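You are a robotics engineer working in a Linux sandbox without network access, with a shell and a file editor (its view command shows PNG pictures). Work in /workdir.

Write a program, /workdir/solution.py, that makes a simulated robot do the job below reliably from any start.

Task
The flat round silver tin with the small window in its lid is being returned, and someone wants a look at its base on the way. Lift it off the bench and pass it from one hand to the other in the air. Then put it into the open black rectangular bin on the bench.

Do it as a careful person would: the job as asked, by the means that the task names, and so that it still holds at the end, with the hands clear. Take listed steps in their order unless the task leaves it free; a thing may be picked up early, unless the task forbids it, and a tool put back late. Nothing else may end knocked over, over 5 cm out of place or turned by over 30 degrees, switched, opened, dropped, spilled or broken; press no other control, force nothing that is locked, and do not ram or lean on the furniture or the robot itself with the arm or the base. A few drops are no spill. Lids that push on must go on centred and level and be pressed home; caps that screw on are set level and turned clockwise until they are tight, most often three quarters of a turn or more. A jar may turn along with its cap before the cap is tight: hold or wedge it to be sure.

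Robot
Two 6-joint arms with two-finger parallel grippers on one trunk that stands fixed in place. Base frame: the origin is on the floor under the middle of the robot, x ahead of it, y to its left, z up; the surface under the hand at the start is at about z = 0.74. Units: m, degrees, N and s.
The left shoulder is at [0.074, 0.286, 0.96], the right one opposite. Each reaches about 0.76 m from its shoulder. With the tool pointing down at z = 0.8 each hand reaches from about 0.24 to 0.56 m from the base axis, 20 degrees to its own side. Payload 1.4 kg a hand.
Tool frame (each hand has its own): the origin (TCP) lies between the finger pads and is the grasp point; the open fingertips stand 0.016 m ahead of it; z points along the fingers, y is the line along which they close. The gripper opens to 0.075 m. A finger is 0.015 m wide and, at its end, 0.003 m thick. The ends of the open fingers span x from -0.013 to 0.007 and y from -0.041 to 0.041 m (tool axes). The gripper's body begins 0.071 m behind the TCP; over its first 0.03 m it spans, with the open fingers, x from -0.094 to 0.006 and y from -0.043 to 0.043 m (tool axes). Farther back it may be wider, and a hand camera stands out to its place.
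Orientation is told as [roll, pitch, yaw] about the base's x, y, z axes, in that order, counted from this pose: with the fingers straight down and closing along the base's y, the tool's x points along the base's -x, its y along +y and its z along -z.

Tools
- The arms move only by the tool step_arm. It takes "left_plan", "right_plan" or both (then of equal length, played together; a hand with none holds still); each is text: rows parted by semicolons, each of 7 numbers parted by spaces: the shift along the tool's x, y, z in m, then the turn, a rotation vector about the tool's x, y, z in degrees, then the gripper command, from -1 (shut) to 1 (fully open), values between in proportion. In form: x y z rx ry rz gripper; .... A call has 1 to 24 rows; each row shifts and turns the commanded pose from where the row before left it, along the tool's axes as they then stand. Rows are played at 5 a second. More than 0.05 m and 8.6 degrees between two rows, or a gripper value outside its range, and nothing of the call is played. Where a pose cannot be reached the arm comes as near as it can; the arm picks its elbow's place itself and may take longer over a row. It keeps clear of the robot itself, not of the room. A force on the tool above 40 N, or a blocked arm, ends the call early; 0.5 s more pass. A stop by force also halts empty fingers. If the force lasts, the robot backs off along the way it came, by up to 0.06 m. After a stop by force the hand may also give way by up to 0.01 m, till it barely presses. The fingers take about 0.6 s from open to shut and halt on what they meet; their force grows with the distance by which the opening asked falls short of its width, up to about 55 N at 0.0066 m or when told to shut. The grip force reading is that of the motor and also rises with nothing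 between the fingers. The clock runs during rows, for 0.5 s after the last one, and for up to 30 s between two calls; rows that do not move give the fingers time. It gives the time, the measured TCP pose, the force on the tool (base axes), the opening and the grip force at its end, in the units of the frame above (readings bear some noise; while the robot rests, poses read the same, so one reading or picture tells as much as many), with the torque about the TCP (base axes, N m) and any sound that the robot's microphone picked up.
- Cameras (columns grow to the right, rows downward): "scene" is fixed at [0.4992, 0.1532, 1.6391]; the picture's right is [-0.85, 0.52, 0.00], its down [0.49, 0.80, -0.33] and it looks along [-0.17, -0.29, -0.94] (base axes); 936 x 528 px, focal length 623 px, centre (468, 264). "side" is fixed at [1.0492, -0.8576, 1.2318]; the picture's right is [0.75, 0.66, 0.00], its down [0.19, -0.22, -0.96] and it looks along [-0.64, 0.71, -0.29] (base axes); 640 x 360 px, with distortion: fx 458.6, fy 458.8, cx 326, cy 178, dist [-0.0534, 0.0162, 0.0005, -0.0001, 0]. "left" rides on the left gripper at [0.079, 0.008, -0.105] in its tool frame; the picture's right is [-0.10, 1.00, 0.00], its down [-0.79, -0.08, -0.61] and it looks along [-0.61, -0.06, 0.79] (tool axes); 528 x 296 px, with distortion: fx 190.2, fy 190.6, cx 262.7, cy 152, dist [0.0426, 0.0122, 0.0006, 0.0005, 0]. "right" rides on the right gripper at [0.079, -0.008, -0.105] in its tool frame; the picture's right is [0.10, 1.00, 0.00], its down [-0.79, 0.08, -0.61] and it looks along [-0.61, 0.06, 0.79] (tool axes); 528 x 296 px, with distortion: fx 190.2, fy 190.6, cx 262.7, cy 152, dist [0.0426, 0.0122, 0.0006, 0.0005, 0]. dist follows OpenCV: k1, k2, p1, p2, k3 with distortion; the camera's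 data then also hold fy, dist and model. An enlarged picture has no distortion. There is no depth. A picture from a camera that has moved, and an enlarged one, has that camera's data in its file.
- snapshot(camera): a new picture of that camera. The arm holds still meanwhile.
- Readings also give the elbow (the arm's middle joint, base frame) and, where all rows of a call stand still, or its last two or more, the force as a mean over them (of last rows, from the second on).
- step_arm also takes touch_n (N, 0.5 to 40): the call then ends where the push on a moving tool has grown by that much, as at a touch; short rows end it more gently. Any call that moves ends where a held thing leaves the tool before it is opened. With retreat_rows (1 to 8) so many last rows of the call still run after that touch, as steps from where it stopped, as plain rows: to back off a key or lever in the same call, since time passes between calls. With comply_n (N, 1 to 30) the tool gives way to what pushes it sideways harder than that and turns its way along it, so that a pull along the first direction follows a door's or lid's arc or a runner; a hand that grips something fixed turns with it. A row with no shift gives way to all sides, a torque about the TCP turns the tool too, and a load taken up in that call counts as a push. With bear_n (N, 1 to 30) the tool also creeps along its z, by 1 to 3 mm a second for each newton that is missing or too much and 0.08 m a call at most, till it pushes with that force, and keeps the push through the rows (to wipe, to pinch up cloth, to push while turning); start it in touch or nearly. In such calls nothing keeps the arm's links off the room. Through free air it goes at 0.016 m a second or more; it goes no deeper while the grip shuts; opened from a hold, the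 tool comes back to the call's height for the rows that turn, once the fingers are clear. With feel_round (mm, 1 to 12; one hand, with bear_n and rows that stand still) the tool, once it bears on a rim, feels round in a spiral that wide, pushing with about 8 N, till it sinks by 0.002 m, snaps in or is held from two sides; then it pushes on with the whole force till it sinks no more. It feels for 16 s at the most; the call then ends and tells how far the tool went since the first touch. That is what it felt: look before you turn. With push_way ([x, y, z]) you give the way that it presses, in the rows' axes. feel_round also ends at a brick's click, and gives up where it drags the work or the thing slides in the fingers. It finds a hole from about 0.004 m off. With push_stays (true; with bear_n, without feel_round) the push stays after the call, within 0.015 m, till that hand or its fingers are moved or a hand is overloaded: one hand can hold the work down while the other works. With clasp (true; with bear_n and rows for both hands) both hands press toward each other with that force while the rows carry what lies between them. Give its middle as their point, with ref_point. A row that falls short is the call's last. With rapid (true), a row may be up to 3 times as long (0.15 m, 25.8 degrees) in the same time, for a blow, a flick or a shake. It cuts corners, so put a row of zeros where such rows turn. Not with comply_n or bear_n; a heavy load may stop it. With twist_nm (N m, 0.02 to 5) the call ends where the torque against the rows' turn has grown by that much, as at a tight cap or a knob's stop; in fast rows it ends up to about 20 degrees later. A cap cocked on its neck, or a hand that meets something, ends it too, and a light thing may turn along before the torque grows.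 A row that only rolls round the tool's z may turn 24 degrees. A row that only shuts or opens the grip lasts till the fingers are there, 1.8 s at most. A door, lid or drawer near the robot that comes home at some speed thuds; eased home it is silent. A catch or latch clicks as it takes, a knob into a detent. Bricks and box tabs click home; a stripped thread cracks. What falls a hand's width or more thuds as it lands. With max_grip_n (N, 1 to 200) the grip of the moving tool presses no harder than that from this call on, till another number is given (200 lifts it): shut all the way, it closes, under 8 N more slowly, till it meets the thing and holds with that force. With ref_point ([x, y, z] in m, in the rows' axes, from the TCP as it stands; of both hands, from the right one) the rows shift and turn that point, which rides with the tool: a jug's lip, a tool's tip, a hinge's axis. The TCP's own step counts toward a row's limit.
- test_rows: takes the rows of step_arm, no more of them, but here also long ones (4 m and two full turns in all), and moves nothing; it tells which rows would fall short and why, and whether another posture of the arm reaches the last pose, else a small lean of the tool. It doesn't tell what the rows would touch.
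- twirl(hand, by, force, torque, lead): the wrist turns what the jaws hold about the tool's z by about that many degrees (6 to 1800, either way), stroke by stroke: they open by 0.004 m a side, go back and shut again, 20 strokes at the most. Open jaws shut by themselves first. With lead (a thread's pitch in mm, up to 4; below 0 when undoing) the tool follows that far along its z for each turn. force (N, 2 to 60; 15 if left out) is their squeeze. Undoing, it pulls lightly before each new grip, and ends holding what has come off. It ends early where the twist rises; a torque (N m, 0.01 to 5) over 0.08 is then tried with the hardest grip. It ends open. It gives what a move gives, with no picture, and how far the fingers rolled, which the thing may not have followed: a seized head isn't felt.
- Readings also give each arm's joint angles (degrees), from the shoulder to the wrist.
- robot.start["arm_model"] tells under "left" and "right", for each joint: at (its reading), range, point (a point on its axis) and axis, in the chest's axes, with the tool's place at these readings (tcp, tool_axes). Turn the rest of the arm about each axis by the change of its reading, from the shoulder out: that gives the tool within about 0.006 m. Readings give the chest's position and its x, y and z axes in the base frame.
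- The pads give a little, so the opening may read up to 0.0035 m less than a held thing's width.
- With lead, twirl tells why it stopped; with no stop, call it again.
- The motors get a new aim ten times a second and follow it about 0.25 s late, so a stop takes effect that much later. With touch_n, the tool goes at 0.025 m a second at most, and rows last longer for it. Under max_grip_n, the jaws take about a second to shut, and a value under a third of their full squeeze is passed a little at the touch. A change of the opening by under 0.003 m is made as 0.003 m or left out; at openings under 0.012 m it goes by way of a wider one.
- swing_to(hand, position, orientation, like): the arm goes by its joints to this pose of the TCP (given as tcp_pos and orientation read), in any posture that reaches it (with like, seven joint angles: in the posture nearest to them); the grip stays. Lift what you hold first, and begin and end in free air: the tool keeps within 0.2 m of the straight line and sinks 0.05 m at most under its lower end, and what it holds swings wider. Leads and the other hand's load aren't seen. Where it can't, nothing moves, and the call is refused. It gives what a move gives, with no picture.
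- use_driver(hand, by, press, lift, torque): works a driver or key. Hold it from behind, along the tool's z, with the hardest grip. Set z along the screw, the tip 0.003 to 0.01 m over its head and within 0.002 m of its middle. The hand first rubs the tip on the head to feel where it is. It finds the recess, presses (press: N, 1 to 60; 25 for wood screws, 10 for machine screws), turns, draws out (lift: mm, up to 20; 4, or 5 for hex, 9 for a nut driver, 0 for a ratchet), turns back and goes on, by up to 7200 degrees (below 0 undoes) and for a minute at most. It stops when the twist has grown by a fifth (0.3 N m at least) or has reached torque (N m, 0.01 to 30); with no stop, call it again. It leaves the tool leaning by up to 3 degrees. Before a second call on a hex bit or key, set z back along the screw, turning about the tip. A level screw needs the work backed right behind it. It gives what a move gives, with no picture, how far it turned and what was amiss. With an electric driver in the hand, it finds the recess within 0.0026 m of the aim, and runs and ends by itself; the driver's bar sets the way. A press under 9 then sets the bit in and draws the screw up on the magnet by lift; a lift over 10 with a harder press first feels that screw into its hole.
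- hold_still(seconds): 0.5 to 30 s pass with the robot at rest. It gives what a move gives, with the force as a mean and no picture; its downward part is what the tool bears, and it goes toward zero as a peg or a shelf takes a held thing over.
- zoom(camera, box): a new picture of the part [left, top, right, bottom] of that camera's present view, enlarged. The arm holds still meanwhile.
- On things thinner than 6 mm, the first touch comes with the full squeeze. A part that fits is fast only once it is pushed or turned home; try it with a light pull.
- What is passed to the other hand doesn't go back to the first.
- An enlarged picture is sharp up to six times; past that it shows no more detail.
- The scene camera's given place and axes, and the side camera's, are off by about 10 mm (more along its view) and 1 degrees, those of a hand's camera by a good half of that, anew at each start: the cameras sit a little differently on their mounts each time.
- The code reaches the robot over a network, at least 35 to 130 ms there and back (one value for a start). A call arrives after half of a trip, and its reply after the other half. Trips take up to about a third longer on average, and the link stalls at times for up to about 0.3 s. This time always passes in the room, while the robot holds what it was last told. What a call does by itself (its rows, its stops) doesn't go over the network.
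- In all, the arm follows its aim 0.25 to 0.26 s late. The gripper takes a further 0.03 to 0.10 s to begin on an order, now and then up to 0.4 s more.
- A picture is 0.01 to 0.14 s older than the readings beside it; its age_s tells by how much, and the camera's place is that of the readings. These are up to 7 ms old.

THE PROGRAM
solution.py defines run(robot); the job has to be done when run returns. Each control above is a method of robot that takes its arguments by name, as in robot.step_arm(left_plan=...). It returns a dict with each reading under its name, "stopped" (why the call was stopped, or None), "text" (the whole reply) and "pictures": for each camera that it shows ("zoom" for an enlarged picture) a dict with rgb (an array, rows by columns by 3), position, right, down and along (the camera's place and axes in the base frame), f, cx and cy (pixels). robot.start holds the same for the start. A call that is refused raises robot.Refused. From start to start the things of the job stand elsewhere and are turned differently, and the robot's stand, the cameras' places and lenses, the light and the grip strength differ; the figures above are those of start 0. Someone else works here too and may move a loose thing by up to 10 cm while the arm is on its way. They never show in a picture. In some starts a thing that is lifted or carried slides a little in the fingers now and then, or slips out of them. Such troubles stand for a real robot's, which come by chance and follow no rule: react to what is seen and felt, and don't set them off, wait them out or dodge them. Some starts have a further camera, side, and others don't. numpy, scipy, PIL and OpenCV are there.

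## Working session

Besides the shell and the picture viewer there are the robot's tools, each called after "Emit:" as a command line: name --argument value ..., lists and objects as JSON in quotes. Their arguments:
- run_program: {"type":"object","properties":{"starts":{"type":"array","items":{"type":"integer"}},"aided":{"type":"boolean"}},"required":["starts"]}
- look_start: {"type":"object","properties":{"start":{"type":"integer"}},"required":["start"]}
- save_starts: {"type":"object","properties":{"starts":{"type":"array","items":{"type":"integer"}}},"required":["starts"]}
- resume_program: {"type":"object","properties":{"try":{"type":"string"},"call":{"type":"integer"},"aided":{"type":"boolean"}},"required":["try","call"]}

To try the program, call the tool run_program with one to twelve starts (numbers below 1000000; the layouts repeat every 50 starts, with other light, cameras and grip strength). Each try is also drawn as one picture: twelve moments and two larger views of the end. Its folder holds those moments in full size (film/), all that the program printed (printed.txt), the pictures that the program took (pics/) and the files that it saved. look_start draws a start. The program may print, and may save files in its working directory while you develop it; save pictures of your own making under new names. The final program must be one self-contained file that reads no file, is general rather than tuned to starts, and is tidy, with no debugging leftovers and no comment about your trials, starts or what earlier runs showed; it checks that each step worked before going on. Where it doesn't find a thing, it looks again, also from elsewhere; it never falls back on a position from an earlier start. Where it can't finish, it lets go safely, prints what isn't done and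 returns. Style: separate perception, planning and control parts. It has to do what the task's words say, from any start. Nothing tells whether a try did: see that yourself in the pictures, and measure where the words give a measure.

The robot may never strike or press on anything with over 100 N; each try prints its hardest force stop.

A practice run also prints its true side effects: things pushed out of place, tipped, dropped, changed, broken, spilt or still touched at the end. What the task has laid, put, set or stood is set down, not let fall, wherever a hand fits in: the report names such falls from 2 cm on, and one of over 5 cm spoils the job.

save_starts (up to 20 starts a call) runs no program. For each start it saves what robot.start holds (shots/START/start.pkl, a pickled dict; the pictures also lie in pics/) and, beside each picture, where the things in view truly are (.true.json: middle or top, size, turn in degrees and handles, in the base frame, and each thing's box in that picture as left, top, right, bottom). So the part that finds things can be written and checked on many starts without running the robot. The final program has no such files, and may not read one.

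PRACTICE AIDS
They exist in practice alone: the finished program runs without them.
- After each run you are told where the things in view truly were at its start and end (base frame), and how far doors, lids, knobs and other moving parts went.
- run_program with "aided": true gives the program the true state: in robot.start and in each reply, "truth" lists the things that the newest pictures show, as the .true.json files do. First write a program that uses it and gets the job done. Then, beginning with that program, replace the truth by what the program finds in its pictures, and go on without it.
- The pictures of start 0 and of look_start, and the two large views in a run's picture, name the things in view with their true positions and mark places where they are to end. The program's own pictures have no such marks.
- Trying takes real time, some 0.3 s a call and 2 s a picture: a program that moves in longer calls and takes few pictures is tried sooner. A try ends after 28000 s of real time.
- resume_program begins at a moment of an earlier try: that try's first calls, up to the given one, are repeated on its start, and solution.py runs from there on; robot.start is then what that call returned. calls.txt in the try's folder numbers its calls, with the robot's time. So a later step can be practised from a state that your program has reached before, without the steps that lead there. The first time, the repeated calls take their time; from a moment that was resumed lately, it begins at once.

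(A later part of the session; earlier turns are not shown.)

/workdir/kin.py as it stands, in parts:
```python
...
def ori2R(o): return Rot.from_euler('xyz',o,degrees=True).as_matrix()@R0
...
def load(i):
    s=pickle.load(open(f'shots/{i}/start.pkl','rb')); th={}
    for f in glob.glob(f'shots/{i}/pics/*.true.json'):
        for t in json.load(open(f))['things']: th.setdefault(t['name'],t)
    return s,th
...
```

```bash
cd /workdir && cat src/c_planning.py && cat solution.py && cat kin.py devlib.py tpl.py
```

```text
# ======================================================================================
# Planning
# ======================================================================================

class Kinematics:
    """One arm: a turning base, three pitch joints in one plane, a sideways wrist and a roll."""

    MOVING = [0, 1, 3, 4, 5, 6]

    def __init__(self, start, side):
        model = start["arm_model"][side]
        chest = Pose(np.array(start["chest position"]), np.array(start["chest axes"]).T)
        self.home = np.array(model["at"])[self.MOVING]
        self.limits = np.array(model["range"])[self.MOVING]
        self.pivots = chest.outward(np.array(model["point"])[self.MOVING])
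        self.axes = unit(np.array(model["axis"])[self.MOVING] @ chest.axes.T)
        tool_axes = Rotation.from_matrix(np.array(model["tool_axes"]).T).as_matrix()
        self.tool = chest * Pose(np.array(model["tcp"]), tool_axes)
        wrist = self.pivots[5] + self.axes[5] * ((self.pivots[4] - self.pivots[5]) @ self.axes[5])
        self.wrist_in_tool = self.tool.inward(wrist)
        self.base = self.pivots[0] * [1, 1, 0]
        self.shoulder = np.array([np.linalg.norm((self.pivots[1] - self.base)[:2]), self.pivots[1][2]])
        self.links = np.linalg.norm(np.diff([*self.pivots[1:4], wrist], axis=0), axis=1)
        self.signs = np.sign([self.axes[0] @ UP, 1, 1, 1,
                              np.cross(self.axes[4], self.tool.axes[:, 2]) @ self.axes[1],
                              self.axes[5] @ self.tool.axes[:, 2]])
        self.zero = self.home - self.signs * self._angles(self.tool.at, self.tool.axes)[0]

    def _angles(self, at, axes):
        """Geometric joint angles for tool poses, and the reach that is left over."""
        upper, fore, last = self.links
        wrist = at + axes @ self.wrist_in_tool - self.base
        outward = unit(wrist * [1, 1, 0])
        across = np.cross(UP, outward)
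        x, z = axes[..., 0], axes[..., 2]
        pitch = np.arctan2((z * outward).sum(-1), z[..., 2])
        pitch = np.where(pitch < -np.pi / 4, pitch + 2 * np.pi, pitch)
        out = (wrist * outward).sum(-1) - last * np.sin(pitch) - self.shoulder[0]
        rise = wrist[..., 2] - last * np.cos(pitch) - self.shoulder[1]
        span = np.hypot(out, rise)
        elbow = np.arccos(np.clip((span ** 2 - upper ** 2 - fore ** 2) / (2 * upper * fore), -1, 1))
        shoulder = np.arctan2(out, rise) - np.arctan2(fore * np.sin(elbow), upper + fore * np.cos(elbow))
        unrolled = np.cos(pitch)[..., None] * outward - np.sin(pitch)[..., None] * UP
        angles = [np.arctan2(outward[..., 1], outward[..., 0]), shoulder, elbow, pitch - shoulder - elbow,
                  np.arcsin(np.clip((z * across).sum(-1), -1, 1)),
                  np.arctan2((x * np.cross(z, unrolled)).sum(-1), (x * unrolled).sum(-1))]
        return np.degrees(np.stack(angles, axis=-1)), upper + fore - span

    def joints(self, pose):
        return self.zero + self.signs * self._angles(pose.at, pose.axes)[0]

    def slack(self, at, axes):
        """How far tool poses lie inside the arm's range, in metres; a joint's degree counts 3 mm."""
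        angles, reach = self._angles(at, axes)
        joints = self.zero + self.signs * angles
        inside = np.minimum(joints - self.limits[:, 0], self.limits[:, 1] - joints).min(axis=-1)
        return np.minimum(reach, 0.003 * (inside - 1))

    def pose(self, joints):
        pose = self.tool
        for pivot, axis, change in reversed(list(zip(self.pivots, self.axes, joints - self.home))):
            rotation = turn_by(axis * change)
            pose = Pose(pivot - rotation @ pivot, rotation) * pose
        return pose


# ---- Shapes ---------------------------------------------------------------------------

# Slices of a finger, in mm: z, how far its wedge reaches along -x, and its thickness.
FINGER_SLICES = [(16, -6, 3), (6, -14, 5), (-4, -23, 7), (-14, -32, 10), (-24, -41, 14),
                 (-34, -51, 19), (-44, -64, 24), (-54, -93, 28), (-63, -93, 28)]
LOWEST_FINGER_CORNER = np.array([0.0065, 0.0, 0.016])


def hand_points(opening):
    """Points on the surface of a hand, with its wrist and camera, in the tool frame."""
    half = 500 * opening
    points = [(x, side * y, z) for z, far, thick in FINGER_SLICES for side in (1, -1)
              for y in (half, half + thick) for x in np.linspace(far, 7, int((7 - far) / 12) + 2)]
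    points += [(x, y, z) for z in (-63, -73, -83) for x in np.linspace(-94, 7, 9) for y in np.linspace(-43, 43, 7)
               if x in (-94, 7) or abs(y) == 43]
    points += [(30 * x - 44, 30 * y, z) for x, y, _ in spokes(10) for z in range(-95, -190, -15)]
    points += [(-94, y, -104) for y in (-18, 0, 18)]
    points += [(x, 0, -113) for x in range(-8, 80, 12)]
    points += [(88 + x, y, z - 115) for x, z in ((14, 2), (2, -14), (-14, -2), (-2, 14)) for y in (-19, 0, 19)]
    return np.array(points) / 1000


def wall_distance(points):
    """Distance from points in the bin's frame (origin on the bench under its middle) to its walls."""
    beyond = np.abs(points[..., :2]) - (BIN_HALF - BIN_WALL / 2)
    sideways = np.linalg.norm(np.maximum(beyond, 0), axis=-1) - np.minimum(beyond.max(axis=-1), 0)
    return np.hypot(sideways, np.maximum(points[..., 2] - BIN_HEIGHT, 0)) - BIN_WALL / 2


def rim_grip(tilt):
    """The tool in the tin's frame, gripping across it from above and leaning back by `tilt`."""
    axes = turn("y", -tilt) @ POINTING_DOWN
    return Pose(UP * (0.005 - TIN_HEIGHT / 2) - axes @ LOWEST_FINGER_CORNER, axes)


def face_grip(heading, hand_up):
    """The tool in the tin's frame, gripping lid and base; its y points up or down as `hand_up` is 1 or -1."""
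    ahead = turn("z", heading)[:, 0]
    axes = np.stack([np.cross(hand_up * UP, ahead), hand_up * UP, ahead], axis=1)
    return Pose(axes @ [0.003, 0.0, -0.017], axes)


def shortfall(value, wanted):
    return np.maximum(wanted - value, 0)


# ---- Picking up -----------------------------------------------------------------------

@dataclass
class Pick:
    """A way to take the tin off the bench: the heading of the approach and the hand's tilt."""

    heading: float
    tilt: float

    def grip(self, tin_at):
        return upright(*tin_at, self.heading) * rim_grip(self.tilt)

    def overlook(self, tin_at):
        grip = self.grip(tin_at)
        return grip.shifted(0.03 * UP - 0.09 * grip.axes[:, 2])

    def hover(self, tin_at):
        return self.grip(tin_at).shifted(turn("z", self.heading) @ [-0.032, 0.0, 0.028])


def plan_pick(arm, tin_at, bin_pose, best_tilt):
    """The reachable pick that keeps clear of the bin and the robot, or None."""
    radial = bearing(tin_at - arm.base)
    hand = hand_points(FULL_OPENING)
    options = []
    for swing, tilt in grid(np.arange(-70, 71, 10), np.arange(0, 55.1, 2.5)):
        pick = Pick(radial + swing, tilt)
        stations = [pick.grip(tin_at), pick.hover(tin_at), pick.overlook(tin_at)]
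        slack = min(arm.slack(station.at, station.axes) for station in stations)
        if slack < 0:
            continue
        points = np.vstack([station.outward(hand) for station in stations])
        room = points[:, 0].min() - TRUNK_FRONT
        if bin_pose is not None:
            room = min(room, wall_distance(bin_pose.inward(points)).min())
        cost = (0.1 * abs(tilt - best_tilt) + 0.4 * shortfall(45, tilt) + 0.04 * abs(swing)
                + 400 * shortfall(slack, 0.012) + 300 * shortfall(room, 0.035) + 2000 * shortfall(room, 0.012))
        options.append((cost, pick))
    return min(options, key=lambda option: option[0])[1] if options else None


# ---- Showing and passing --------------------------------------------------------------

TRUNK_FRONT = 0.15
PASSING_PLACE = Pose(np.array([0.43, -0.03, 0.94]), turn("yz", [-20, 80]))
RECEIVING_GRIP = face_grip(195, -1)
REST = {"left": Pose(np.array([0.33, 0.33, 0.98]), turn("y", -15) @ POINTING_DOWN),
        "right": Pose(np.array([0.33, -0.33, 0.98]), turn("y", -15) @ POINTING_DOWN)}


def plan_showing(arm, held):
    """A tool pose that turns the held tin's base out to the room and a little upward."""
    options = []
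    for heading, spin in grid(np.arange(-30, 61, 15), np.arange(0, 360, 15)):
        tool = Pose(np.array([0.47, -0.13, 1.0]), turn("zyz", [spin, -100, heading])) * held.inverse()
        options.append((min(arm.slack(tool.at, tool.axes), 0.03) - 0.0002 * abs(heading), tool))
    return max(options, key=lambda option: option[0])[1]


def receiving_stations(tin):
    """For the taking hand: where it looks at the tin from, where it waits in line, and its grip."""
    grip = tin * RECEIVING_GRIP
    back = -grip.axes[:, 2]
    return grip.shifted(0.08 * back + 0.08 * tin.axes[:, 2]), grip.shifted(0.06 * back), grip


# ---- Laying down ----------------------------------------------------------------------

@dataclass
class Placing:
    """A way to set the tin down: the tool in the bin's frame at the touch, and its way in and out."""

    tool: Pose
    way_out: np.ndarray
    opening: float
    room: float

    def station(self, bin_pose, distance):
        return bin_pose * self.tool.shifted(distance * self.way_out)


def resting_height(slant):
    """Height of the tin's middle when it stands on its edge, `slant` degrees from lying flat."""
    return TIN_RADIUS * np.sin(np.radians(slant)) + TIN_HEIGHT / 2 * np.cos(np.radians(slant))


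def plan_placing(arm, bin_pose, held, grip_width):
    """The reachable way into the bin that leaves the tin flattest and the hand clear of the walls, or None."""
    opening = min(grip_width + 0.03, FULL_OPENING)
    body = np.vstack([hand_points(opening), tin_hull(held)])
    spots = grid(np.arange(-0.04, 0.041, 0.008), np.arange(-0.072, 0.073, 0.008), [BIN_FLOOR])
    radial = bearing(bin_pose.at - arm.base)
    options = []
    for swing, tilt, roll in grid(np.arange(-70, 61, 10), np.arange(0, 56, 5), [-90, 0, 90]):
        world_axes = turn("z", radial + swing) @ turn("y", -tilt) @ POINTING_DOWN @ turn("z", roll)
        slant = angle_between(world_axes @ held.axes[:, 2], UP)
        if slant > 62:
            continue
        axes = bin_pose.axes.T @ world_axes
        way_out = unit(UP - axes[:, 2])
        ats = spots + resting_height(slant) * UP - axes @ held.at
        slack = np.minimum(*(arm.slack(bin_pose.outward(ats + distance * way_out),
                                       np.broadcast_to(world_axes, (len(ats), 3, 3))) for distance in (0, 0.1)))
        ats, slack = ats[slack > 0.002], slack[slack > 0.002]
        if len(ats) == 0:
            continue
        points = np.vstack([body @ axes.T + distance * way_out for distance in (0, 0.025, 0.05)])
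        points = points[points[:, 2] + ats[0, 2] < BIN_HEIGHT + 0.03]
        room = wall_distance(ats[:, None] + points).min(axis=1)
        costs = (0.06 * slant + 0.015 * abs(swing) + 300 * shortfall(slack, 0.015)
                 + 150 * shortfall(room, 0.025) + 600 * shortfall(room, 0.014))
        best = int(costs.argmin())
        options.append((costs[best], Placing(Pose(ats[best], axes), way_out, opening, float(room[best]))))
    return min(options, key=lambda option: option[0])[1] if options else None
import numpy as np, pickle, time
from scipy.spatial.transform import Rotation as Rot
np.set_printoptions(precision=4,suppress=True,linewidth=160)
R0=np.diag([-1.,1,-1])
def ori2R(o): return Rot.from_euler('xyz',o,degrees=True).as_matrix()@R0
def R2ori(R): return Rot.from_matrix(R@R0.T).as_euler('xyz',degrees=True)
def Rz(a): return Rot.from_euler('z',a,degrees=True).as_matrix()
def Ry(a): return Rot.from_euler('y',a,degrees=True).as_matrix()
def Rx(a): return Rot.from_euler('x',a,degrees=True).as_matrix()
def pose(r,h): return np.array(r[h+'_tcp_pos']),ori2R(r[h+'_orientation'])
def rows(p0,Ra,p1,Rb,g,step=0.03,ang=7):
    rv=Rot.from_matrix(Ra.T@Rb).as_rotvec()
    n=int(max(1,np.ceil(np.linalg.norm(p1-p0)/step),np.ceil(np.degrees(np.linalg.norm(rv))/ang)))
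    out=[]
    for k in range(n):
        Rk=Ra@Rot.from_rotvec(rv*k/n).as_matrix()
        out.append(np.r_[Rk.T@(p1-p0)/n,np.degrees(rv)/n,g])
    return out
def txt(rs): return '; '.join(' '.join('%.5f'%v for v in r) for r in rs)
class B:
    def __init__(s,robot):
        s.r=robot; s.last=robot.start; s.cmd={h:pose(robot.start,h) for h in('left','right')}; s.g={'left':1,'right':1}; s.log=[]
    def go(s,h,p,R,g=None,step=0.03,ang=7,**kw):
        if g is not None: s.g[h]=g
        p=np.array(p,float)
        rs=rows(*s.cmd[h],p,R,s.g[h],step,ang)
        for k in range(0,len(rs),24):
            s.last=s.r.step_arm(**{h+'_plan':txt(rs[k:k+24])},**kw)
            if s.last['stopped']: print('STOP',s.last['stopped'])
        s.cmd[h]=(p,R)
        pm,Rm=pose(s.last,h)
        print(h,'t',s.last['t'],'cmd',p,'err',pm-p,np.degrees(Rot.from_matrix(Rm@R.T).as_rotvec()).round(1),'F',s.last[h+'_wrist_force'],'w',s.last[h+'_grip_width'],s.last[h+'_finger_force'],'q',s.last[h+'_joint angles'])
        return s.last
    def keep(s,name,r):
        s.log.append((name,r)); pickle.dump(s.log,open('log.pkl','wb'))
def proj(c,P):
    d=np.atleast_2d(P)-c['position']; z=d@c['along']; x=d@c['right']/z; y=d@c['down']/z
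    if 'dist' in c:
        k1,k2,p1,p2,k3=c['dist']; r2=x*x+y*y; m=1+k1*r2+k2*r2*r2+k3*r2**3
        x,y=x*m+2*p1*x*y+p2*(r2+2*x*x),y*m+p1*(r2+2*y*y)+2*p2*x*y
    return np.c_[c['cx']+c['f']*x,c['cy']+c.get('fy',c['f'])*y]
def run(robot):
    b=B(robot); side=robot.start['pictures']['side']; C=side['position']; print(C, side['along'])
    b.go('left',[0.3,0.35,1.0],R0)
    P=np.array([0.42,-0.1,0.98])
    d=C-P; az=np.degrees(np.arctan2(d[1],d[0])); print('az',az)
    def shot(name):
        p,R=pose(b.last,'right')
        u=proj(side,p-R[:,2]*0.1-R[:,0]*0.02)[0]; w=side['f']*0.19/np.linalg.norm(C-p)
        box=[max(0,u[0]-w*1.3),max(0,u[1]-w),min(640,u[0]+w*1.3),min(360,u[1]+w)]
        r=robot.zoom(camera='side',box=[int(x) for x in box]); b.keep(name,r); return r
    r=b.go('right',P,Rz(az)@R0); print(r['text']); print(r.keys(), r['pictures'].keys())
    r=shot('front_open'); print(r['text']); print(r.keys())
    b.keep('hand_open',robot.snapshot(camera='right'))
    b.keep('hand_open_zoom',robot.zoom(camera='right',box=[164,80,364,200]))
    b.go('right',P,Rz(az)@R0,g=-1); shot('front_shut')
    b.keep('hand_shut',robot.snapshot(camera='right'))
    b.go('right',P,Rz(az)@R0,g=-0.33); shot('front_25')
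    b.go('right',P,Rz(az-90)@R0,g=1); shot('side_open')
    b.go('right',P,Rz(az-90)@R0,g=-1); shot('side_shut')
    b.go('right',P,Rz(az)@R0,g=1)
    b.go('right',P+[0.1,0,0.05],Rz(az)@Ry(-90)@R0,g=1); shot('tip_open')
    r=robot.test_rows(right_plan='0 0 0.5 0 0 0 1'); print(r)
import numpy as np, pickle, json, glob
from scipy.spatial.transform import Rotation as Rot
R0=np.diag([-1.,1,-1])
def ori2R(o): return Rot.from_euler('xyz',o,degrees=True).as_matrix()@R0
def R2ori(R): return Rot.from_matrix(R@R0.T).as_euler('xyz',degrees=True)
class Arm:
    def __init__(s,st,hand):
        m=st['arm_model'][hand]; k=[0,1,3,4,5,6]
        c=np.array(st['chest position']); A=np.array(st['chest axes']).T
        s.at=np.radians(np.array(m['at'])[k]); s.rng=np.radians(np.array(m['range'])[k])
        s.pt=np.array(m['point'])[k]@A.T+c; s.ax=np.array(m['axis'])[k]@A.T
        s.ax/=np.linalg.norm(s.ax,axis=1)[:,None]
        s.p=A@np.array(m['tcp'])+c; s.R=Rot.from_matrix(A@np.array(m['tool_axes']).T).as_matrix()
    def fk(s,q,full=False):
        R=np.eye(3); t=np.zeros(3); P=[];Ax=[]
        for i in range(6):
            P.append(R@s.pt[i]+t); Ax.append(R@s.ax[i])
            Ri=Rot.from_rotvec(s.ax[i]*(q[i]-s.at[i])).as_matrix()
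            t=t+R@(s.pt[i]-Ri@s.pt[i]); R=R@Ri
        if full: return R@s.p+t,R@s.R,np.array(P),np.array(Ax)
        return R@s.p+t,R@s.R
    def ik(s,p,R,q0=None,it=80):
        q=np.array(s.at if q0 is None else q0,float)
        for _ in range(it):
            pp,RR,P,A=s.fk(q,True)
            e=np.r_[p-pp,0.3*Rot.from_matrix(R@RR.T).as_rotvec()]
            if np.linalg.norm(e)<1e-5: break
            J=np.vstack([np.cross(A,pp-P).T,0.3*A.T])
            dq=J.T@np.linalg.solve(J@J.T+1e-4*np.eye(6),e)
            dq*=min(1,0.3/np.abs(dq).max())
            q=np.clip(q+dq,s.rng[:,0],s.rng[:,1])
        return q,np.linalg.norm(e)
def load(i):
    s=pickle.load(open(f'shots/{i}/start.pkl','rb')); th={}
    for f in glob.glob(f'shots/{i}/pics/*.true.json'):
        for t in json.load(open(f))['things']: th.setdefault(t['name'],t)
    return s,th
def Rz(a): return Rot.from_euler('z',a,degrees=True).as_matrix()
def Ry(a): return Rot.from_euler('y',a,degrees=True).as_matrix()
def Rx(a): return Rot.from_euler('x',a,degrees=True).as_matrix()
import numpy as np, pickle, time
from scipy.spatial.transform import Rotation as Rot
np.set_printoptions(precision=4,suppress=True,linewidth=160)
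R0=np.diag([-1.,1,-1])
def ori2R(o): return Rot.from_euler('xyz',o,degrees=True).as_matrix()@R0
def R2ori(R): return Rot.from_matrix(R@R0.T).as_euler('xyz',degrees=True)
def Rz(a): return Rot.from_euler('z',a,degrees=True).as_matrix()
def Ry(a): return Rot.from_euler('y',a,degrees=True).as_matrix()
def Rx(a): return Rot.from_euler('x',a,degrees=True).as_matrix()
def pose(r,h): return np.array(r[h+'_tcp_pos']),ori2R(r[h+'_orientation'])
def rows(p0,Ra,p1,Rb,g,step=0.03,ang=7):
    rv=Rot.from_matrix(Ra.T@Rb).as_rotvec()
    n=int(max(1,np.ceil(np.linalg.norm(p1-p0)/step),np.ceil(np.degrees(np.linalg.norm(rv))/ang)))
    out=[]
    for k in range(n):
        Rk=Ra@Rot.from_rotvec(rv*k/n).as_matrix()
        out.append(np.r_[Rk.T@(p1-p0)/n,np.degrees(rv)/n,g])
    return out
def txt(rs): return '; '.join(' '.join('%.5f'%v for v in r) for r in rs)
class B:
    def __init__(s,robot):
        s.r=robot; s.last=robot.start; s.cmd={h:pose(robot.start,h) for h in('left','right')}; s.g={'left':1,'right':1}; s.log=[]
    def go(s,h,p,R,g=None,step=0.03,ang=7,**kw):
        if g is not None: s.g[h]=g
        p=np.array(p,float)
        rs=rows(*s.cmd[h],p,R,s.g[h],step,ang)
        for k in range(0,len(rs),24):
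            s.last=s.r.step_arm(**{h+'_plan':txt(rs[k:k+24])},**kw)
            if s.last['stopped']: print('STOP',s.last['stopped'])
        s.cmd[h]=(p,R)
        pm,Rm=pose(s.last,h)
        print(h,'t',s.last['t'],'cmd',p,'err',pm-p,np.degrees(Rot.from_matrix(Rm@R.T).as_rotvec()).round(1),'F',s.last[h+'_wrist_force'],'w',s.last[h+'_grip_width'],s.last[h+'_finger_force'],'q',s.last[h+'_joint angles'])
        return s.last
    def keep(s,name,r):
        s.log.append((name,r)); pickle.dump(s.log,open('log.pkl','wb'))
def proj(c,P):
    d=np.atleast_2d(P)-c['position']; z=d@c['along']; x=d@c['right']/z; y=d@c['down']/z
    if 'dist' in c:
        k1,k2,p1,p2,k3=c['dist']; r2=x*x+y*y; m=1+k1*r2+k2*r2*r2+k3*r2**3
        x,y=x*m+2*p1*x*y+p2*(r2+2*x*x),y*m+p1*(r2+2*y*y)+2*p2*x*y
    return np.c_[c['cx']+c['f']*x,c['cy']+c.get('fy',c['f'])*y]
import time
exec(open('src/a_head.py').read()+open('src/b_perception.py').read()+open('src/c_planning.py').read())
from kin import load,ori2R
np.set_printoptions(precision=0,suppress=True,linewidth=200)
for i in range(50):
    s,th=load(i); KR=Kinematics(s,'right'); KL=Kinematics(s,'left')
    c=np.array(th['desiccant tin']['centre']); b=th['returns bin']; B=upright(*b['centre'][:2],0.74,b['yaw'])
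    t=time.process_time(); p=plan_pick(KR,c,B,35); t1=time.process_time()
    line='%2d '%i
    if p:
        g=p.grip(c); line+='pick swing %4.0f tilt %4.1f slack %3.0f room %3.0f'%(p.heading-bearing(c-KR.base),p.tilt,1e3*KR.slack(g.at,g.axes),1e3*wall_distance(B.inward(g.outward(hand_points(.075)))).min())
    else: line+='NO PICK'
    held=RECEIVING_GRIP.inverse(); q=plan_placing(KL,B,held,0.025); t2=time.process_time()
    if q:
        T=q.station(B,0); line+=' | place az %4.0f tilt %.0f room %.0f slack %.0f tin %s q %s'%(bearing(T.axes[:,2]),angle_between(T.axes[:,2],-UP),q.room*1e3,1e3*KL.slack(T.at,T.axes),(q.tool*held).at*1e3,KL.joints(T))
    print(line,'%.1f %.1f'%(t1-t,t2-t1))
for a in (20,35,55):
    T=plan_showing(KR,rim_grip(a).inverse()); print(KR.joints(T),KR.slack(T.at,T.axes),(T*rim_grip(a).inverse()).axes[:,2]*100)
    T=PASSING_PLACE*rim_grip(a); print(KR.joints(T),KR.slack(T.at,T.axes))
for T in receiving_stations(PASSING_PLACE): print(KL.joints(T),KL.slack(T.at,T.axes))
print(KL.joints(REST['left']))
```

View /workdir/start0/pics/000_scene.png

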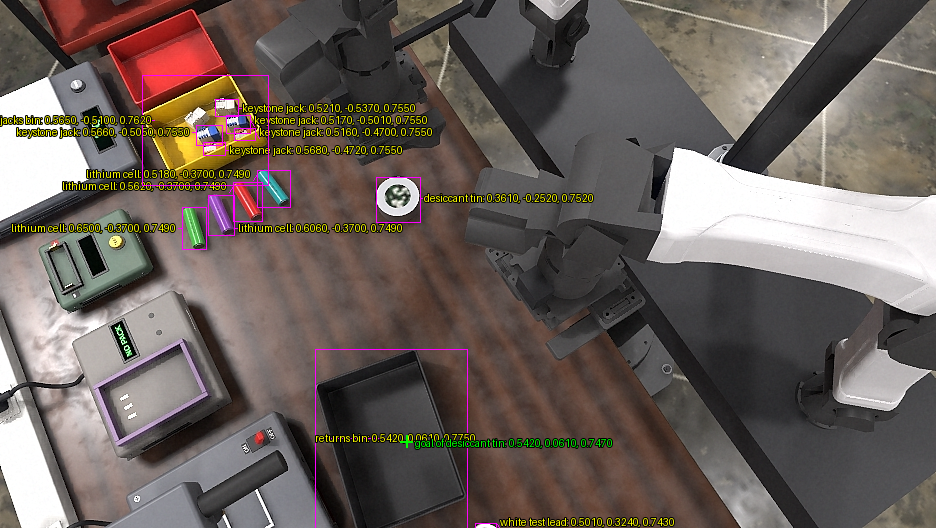

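```bash
cd /workdir && ls runs/004_start2 runs/004_start2/* && head -c 3500 runs/004_start2/printed.txt && cat runs/004_start2/calls.txt | head -30; cat shots/2/pics/*scene.true.json | head -c 2500
```

```text
runs/004_start2/calls.txt
runs/004_start2/film.png
runs/004_start2/log.pkl
runs/004_start2/printed.txt
runs/004_start2/solution.py

runs/004_start2:
calls.txt
film
film.png
log.pkl
pics
printed.txt
solution.py

runs/004_start2/film:
00_0s.png
01_0s.png
02_6s.png
03_6s.png
04_6s.png
05_12s.png
06_12s.png
07_18s.png
08_18s.png
09_18s.png
10_18s.png
11_18s.png

runs/004_start2/pics:
000_left.json
000_left.png
000_right.json
000_right.png
000_scene.json
000_scene.png
000_side.json
000_side.png
003_zoom.json
003_zoom.png
004_right.json
004_right.png
005_zoom.json
005_zoom.png
008_zoom.json
008_zoom.png
009_right.json
009_right.png
011_zoom.json
011_zoom.png
013_zoom.json
013_zoom.png
016_zoom.json
016_zoom.png
020_zoom.json
020_zoom.png
[0.8575 0.4527 1.0708] [-0.6947 -0.7037 -0.1492]
left t 2.8 cmd [0.3  0.35 1.  ] err [-0.0022 -0.0001  0.    ] [0.5 0.  0. ] F [-2.3, -1.2, -0.5] w 0.075 0.0 q [-9.8, 3.1, 0.0, 96.8, 80.0, 90.5, -9.7]
az 51.63596660001502
right t 4.8 cmd [ 0.42 -0.1   0.98] err [-0.0193 -0.0254  0.0042] [  0.5  -0.3 -10.1] F [4.4, 1.7, 2.1] w 0.075 0.1 q [28.5, 36.4, 0.0, 55.4, 87.7, 89.8, -13.0]
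t: 4.8
left_tcp_pos: [0.2979, 0.3498, 1.0]
left_orientation: [0.4, 0.0, 0.1]
left_wrist_force: [-1.1, -1.1, -1.2]
left_wrist_torque: [0.09, -0.03, 0.04]
left_grip_width: 0.075
left_finger_force: 0.0
left_joint angles: [-9.8, 3.1, 0.0, 96.8, 80.0, 90.4, -9.7]
left_elbow: [0.094, 0.3059, 1.224]
right_tcp_pos: [0.4007, -0.1254, 0.9842]
right_orientation: [0.1, -0.6, 41.5]
right_wrist_force: [4.4, 1.7, 2.1]
right_wrist_torque: [-0.01, 0.05, -0.02]
right_grip_width: 0.075
right_finger_force: 0.1
right_joint angles: [28.5, 36.4, 0.0, 55.4, 87.7, 89.8, -13.0]
right_elbow: [0.2148, -0.2161, 1.173]
right hand out of reach, approached as far as the arm can: row 7 (row 7: joint 4 at its end (1 is at the shoulder); short by 0.011 m and 3.0 degrees)
right joints allow a turn about the tool's z of: [130.0, -100.0]
chest position: [-0.0001, -0.0001, 0.96]
chest axes: [[1.0, 0.0, 0.0], [0.0, 1.0, 0.0], [0.0, 0.0, 1.0]]
dict_keys(['stopped', 'text', 't', 'left_tcp_pos', 'left_orientation', 'left_wrist_force', 'left_wrist_torque', 'left_grip_width', 'left_finger_force', 'left_joint angles', 'left_elbow', 'right_tcp_pos', 'right_orientation', 'right_wrist_force', 'right_wrist_torque', 'right_grip_width', 'right_finger_force', 'right_joint angles', 'right_elbow', 'right hand out of reach, approached as far as the arm can', "right joints allow a turn about the tool's z of", 'chest position', 'chest axes', 'pictures']) dict_keys([])
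1.63 times; it has an f, cx and cy of its own
dict_keys(['stopped', 'text', '1.63 times; it has an f, cx and cy of its own', 'pictures'])
right t 6.1 cmd [ 0.42 -0.1   0.98] err [-0.0184 -0.0249  0.004 ] [  0.7  -0.5 -10.1] F [0.3, 0.0, 1.4] w 0.0 42.5 q [28.5, 36.4, 0.0, 55.4, 87.5, 89.8, -13.0]
right t 7.2 cmd [ 0.42 -0.1   0.98] err [-0.0189 -0.0251  0.0041] [  0.5  -0.3 -10.1] F [-2.8, -1.2, -0.9] w 0.0251 0.1 q [28.5, 36.4, 0.0, 55.4, 87.6, 89.8, -13.0]
right t 10.4 cmd [ 0.42 -0.1   0.98] err [-0.019  -0.022  -0.0008] [-0.1  0.5 -8.7] F [6.3, 1.9, 1.8] w 0.075 0.1 q [21.4, 29.6, 0.0, 67.5, 83.5, 89.9, 68.5]
right t 11.8 cmd [ 0.42 -0.1   0.98] err [-0.0197 -0.0232 -0.0009] [-0.1  0.4 -9.2] F [-0.2, 0.6, -1.0] w 0.0 40.1 q [21.3, 28.9, 0.0, 68.4, 83.0, 89.9, 68.9]
right t 15.0 cmd [ 0.42 -0.1   0.98] err [-0.0186 -0.0257  0.0034] [  0.2  -0.2 -10. ] F [-1.0, -2.0, -1.3] w 0.0748 0.1 q [28.5, 36.8, 0.0, 55.0, 87.9, 89.9, -13.1]
right t 18.2 cmd [ 0.52 -0.1   1.03] err [-0.0201 -0.0396  0.0079] [ 0.1 -0.7 -9.8] F [0.4, 1.1, 3.7] w 0.0748 0.0 q [8.9, 3.9, 0.0, 134.6, -49.2, 57.1, -0.1]
{'stopped': None, 'text': 'right hand would fall short: row 1 (row 1: the arm is stretched; short by 0.197 m and 0.0 degrees; no clear posture reaches the last pose from here)', 'right hand would fall short': 'row 1 (row 1: the arm is stretched; short by 0.197 m and 0.0 degrees; no clear posture reaches the last pose from here)', 'pictures': {}}
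1 2.8 s step_arm
2 4.8 s step_arm
3 4.9 s zoom
4 4.9 s snapshot
5 5.0 s zoom
6 6.1 s step_arm
7 6.2 s zoom
8 6.2 s snapshot
9 7.2 s step_arm
10 7.2 s zoom
11 10.4 s step_arm
12 10.5 s zoom
13 11.8 s step_arm
14 11.9 s zoom
15 15.0 s step_arm
16 18.2 s step_arm
17 18.2 s zoom
18 18.3 s test_rows
{"time_s": 0.0, "things": [{"name": "desiccant tin", "centre": [0.412, -0.2, 0.752], "size": [0.066, 0.066, 0.025], "yaw": 130.0, "tilt": 0, "foot_top_z": [0.74, 0.765], "box": [309, 289, 367, 347]}, {"name": "returns bin", "centre": [0.446, 0.025, 0.775], "size": [0.14, 0.2, 0.07], "yaw": 55.0, "tilt": 0, "foot_top_z": [0.74, 0.81], "box": [372, 342, 592, 528]}, {"name": "lithium cell", "centre": [0.568, -0.37, 0.749], "size": [0.066, 0.017, 0.018], "yaw": -83.0, "tilt": 0, "foot_top_z": [0.74, 0.758], "box": [120, 332, 174, 368]}, {"name": "lithium cell", "centre": [0.612, -0.37, 0.749], "size": [0.066, 0.017, 0.018], "yaw": -88.0, "tilt": 0, "foot_top_z": [0.74, 0.758], "box": [94, 360, 147, 400]}, {"name": "keystone jack", "centre": [0.566, -0.47, 0.755], "size": [0.017, 0.031, 0.022], "yaw": -98.0, "tilt": 0, "foot_top_z": [0.744, 0.766], "box": [67, 290, 92, 313]}, {"name": "lithium cell", "centre": [0.656, -0.37, 0.749], "size": [0.066, 0.017, 0.018], "yaw": -93.0, "tilt": 0, "foot_top_z": [0.74, 0.758], "box": [68, 389, 120, 434]}, {"name": "keystone jack", "centre": [0.567, -0.501, 0.755], "size": [0.017, 0.031, 0.022], "yaw": -107.0, "tilt": 0, "foot_top_z": [0.744, 0.766], "box": [47, 279, 84, 308]}]}
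```

```bash
cd /workdir && cat start0/pics/000_left.json; echo; python3 -c "
from kin import *
s,th=load(0)
print(s['left_tcp_pos'],s['left_orientation']); print(s['arm_model']['left'])
print(ori2R(s['left_orientation']))
"; cat th.py
```

```text
{"position": [0.1907, 0.0521, 1.1058], "right": [0.1013, 0.9948, 0.0001], "down": [0.7818, -0.0797, 0.6184], "along": [0.6153, -0.0627, -0.7858], "f": 190.2, "cx": 262.7, "cy": 152.0, "fy": 190.6, "dist": [0.0426, 0.0122, 0.0006, 0.0005, 0], "model": "radial", "age_s": 0.095}
[0.2701, 0.0436, 1.0021] [0.0, -0.4, -0.2]
{'at': [45.41, 19.86, 0.0, 76.09, 83.73, 90.27, 45.18], 'range': [[-148.0, 173.0], [-88.0, 118.0], [0.0, 0.0], [2.0, 175.0], [-88.0, 88.0], [2.0, 178.0], [-118.0, 118.0]], 'point': [[0.06, 0.3, -0.0409], [0.074, 0.2857, 0.0], [0.074, 0.2857, 0.0], [0.137, 0.2219, 0.2483], [0.3124, 0.0439, 0.2826], [0.3405, 0.0155, 0.2088], [0.313, 0.0436, 0.1733]], 'axis': [[0.0, 0.0, -1.0], [0.7122, 0.702, 0.0], [0.0, 0.0, 0.0], [0.7122, 0.702, 0.0], [0.7122, 0.702, 0.0], [0.702, -0.7121, 0.0057], [-0.0073, 0.0008, 1.0]], 'slides': [False, False, False, False, False, False, False], 'tcp': [0.27, 0.0437, 0.042], 'tool_axes': [[-1.0, 0.004, -0.0073], [0.004, 1.0, -0.0008], [0.0073, -0.0008, -1.0]]}
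[[-9.99969539e-01  3.49065142e-03  6.98121777e-03]
 [ 3.49056635e-03  9.99993908e-01 -2.43691461e-05]
 [-6.98126030e-03  0.00000000e+00 -9.99975631e-01]]
exec(open('src/a_head.py').read()+open('src/b_perception.py').read()+open('src/c_planning.py').read())
from kin import load,ori2R
from scipy.spatial import cKDTree
np.set_printoptions(precision=0,suppress=True,linewidth=200)
s,_=load(0); KR=Kinematics(s,'right'); KL=Kinematics(s,'left')
def gap(a,b): return cKDTree(a).query(b)[0].min()*1e3
for up in (1,-1):
  for hd in (150,165,180,195,210):
    g=face_grip(hd,up)
    print('up',up,'heading',hd,'cam side Y',np.sign(g.axes[1,0]),np.array([gap(rim_grip(a).outward(hand_points(0.066)),g.outward(hand_points(0.075))) for a in (15,20,25,30,40,55)]), 'release',np.array([gap(rim_grip(a).outward(hand_points(0.075)),g.outward(hand_points(0.025))) for a in (15,20,25,30,40,55)]))
for up,hd in ((1,165),(1,195),(-1,165),(-1,195),(1,180),(-1,180)):
  res=[]
  for x in (0.40,0.44,0.48):
   for y in (-0.08,-0.04,0,0.04):
    for z in (0.92,0.96,1.0):
     for phi in range(60,150,10):
      for pitch in (0,-15,-30):
        T=Pose(np.array([x,y,z]),turn('yz',[pitch,phi])); g=T*face_grip(hd,up); look=g.shifted(-0.09*g.axes[:,2]+0.08*T.axes[:,2])
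        sl=[KR.slack((T*rim_grip(a)).at-b*(T*rim_grip(a)).axes[:,2],(T*rim_grip(a)).axes) for a in (25,55) for b in (0,0.08)]+[KL.slack(p.at,p.axes) for p in (g,look)]
        res.append((min(sl),x,y,z,phi,pitch,KR.joints(T*rim_grip(30)),KL.joints(g)))
  res.sort(key=lambda r:-r[0]); print(up,hd)
  for p in (0,-15,-30):
    for r in [r for r in res if r[5]==p][:2]: print('  %.3f'%r[0],*r[1:])
```

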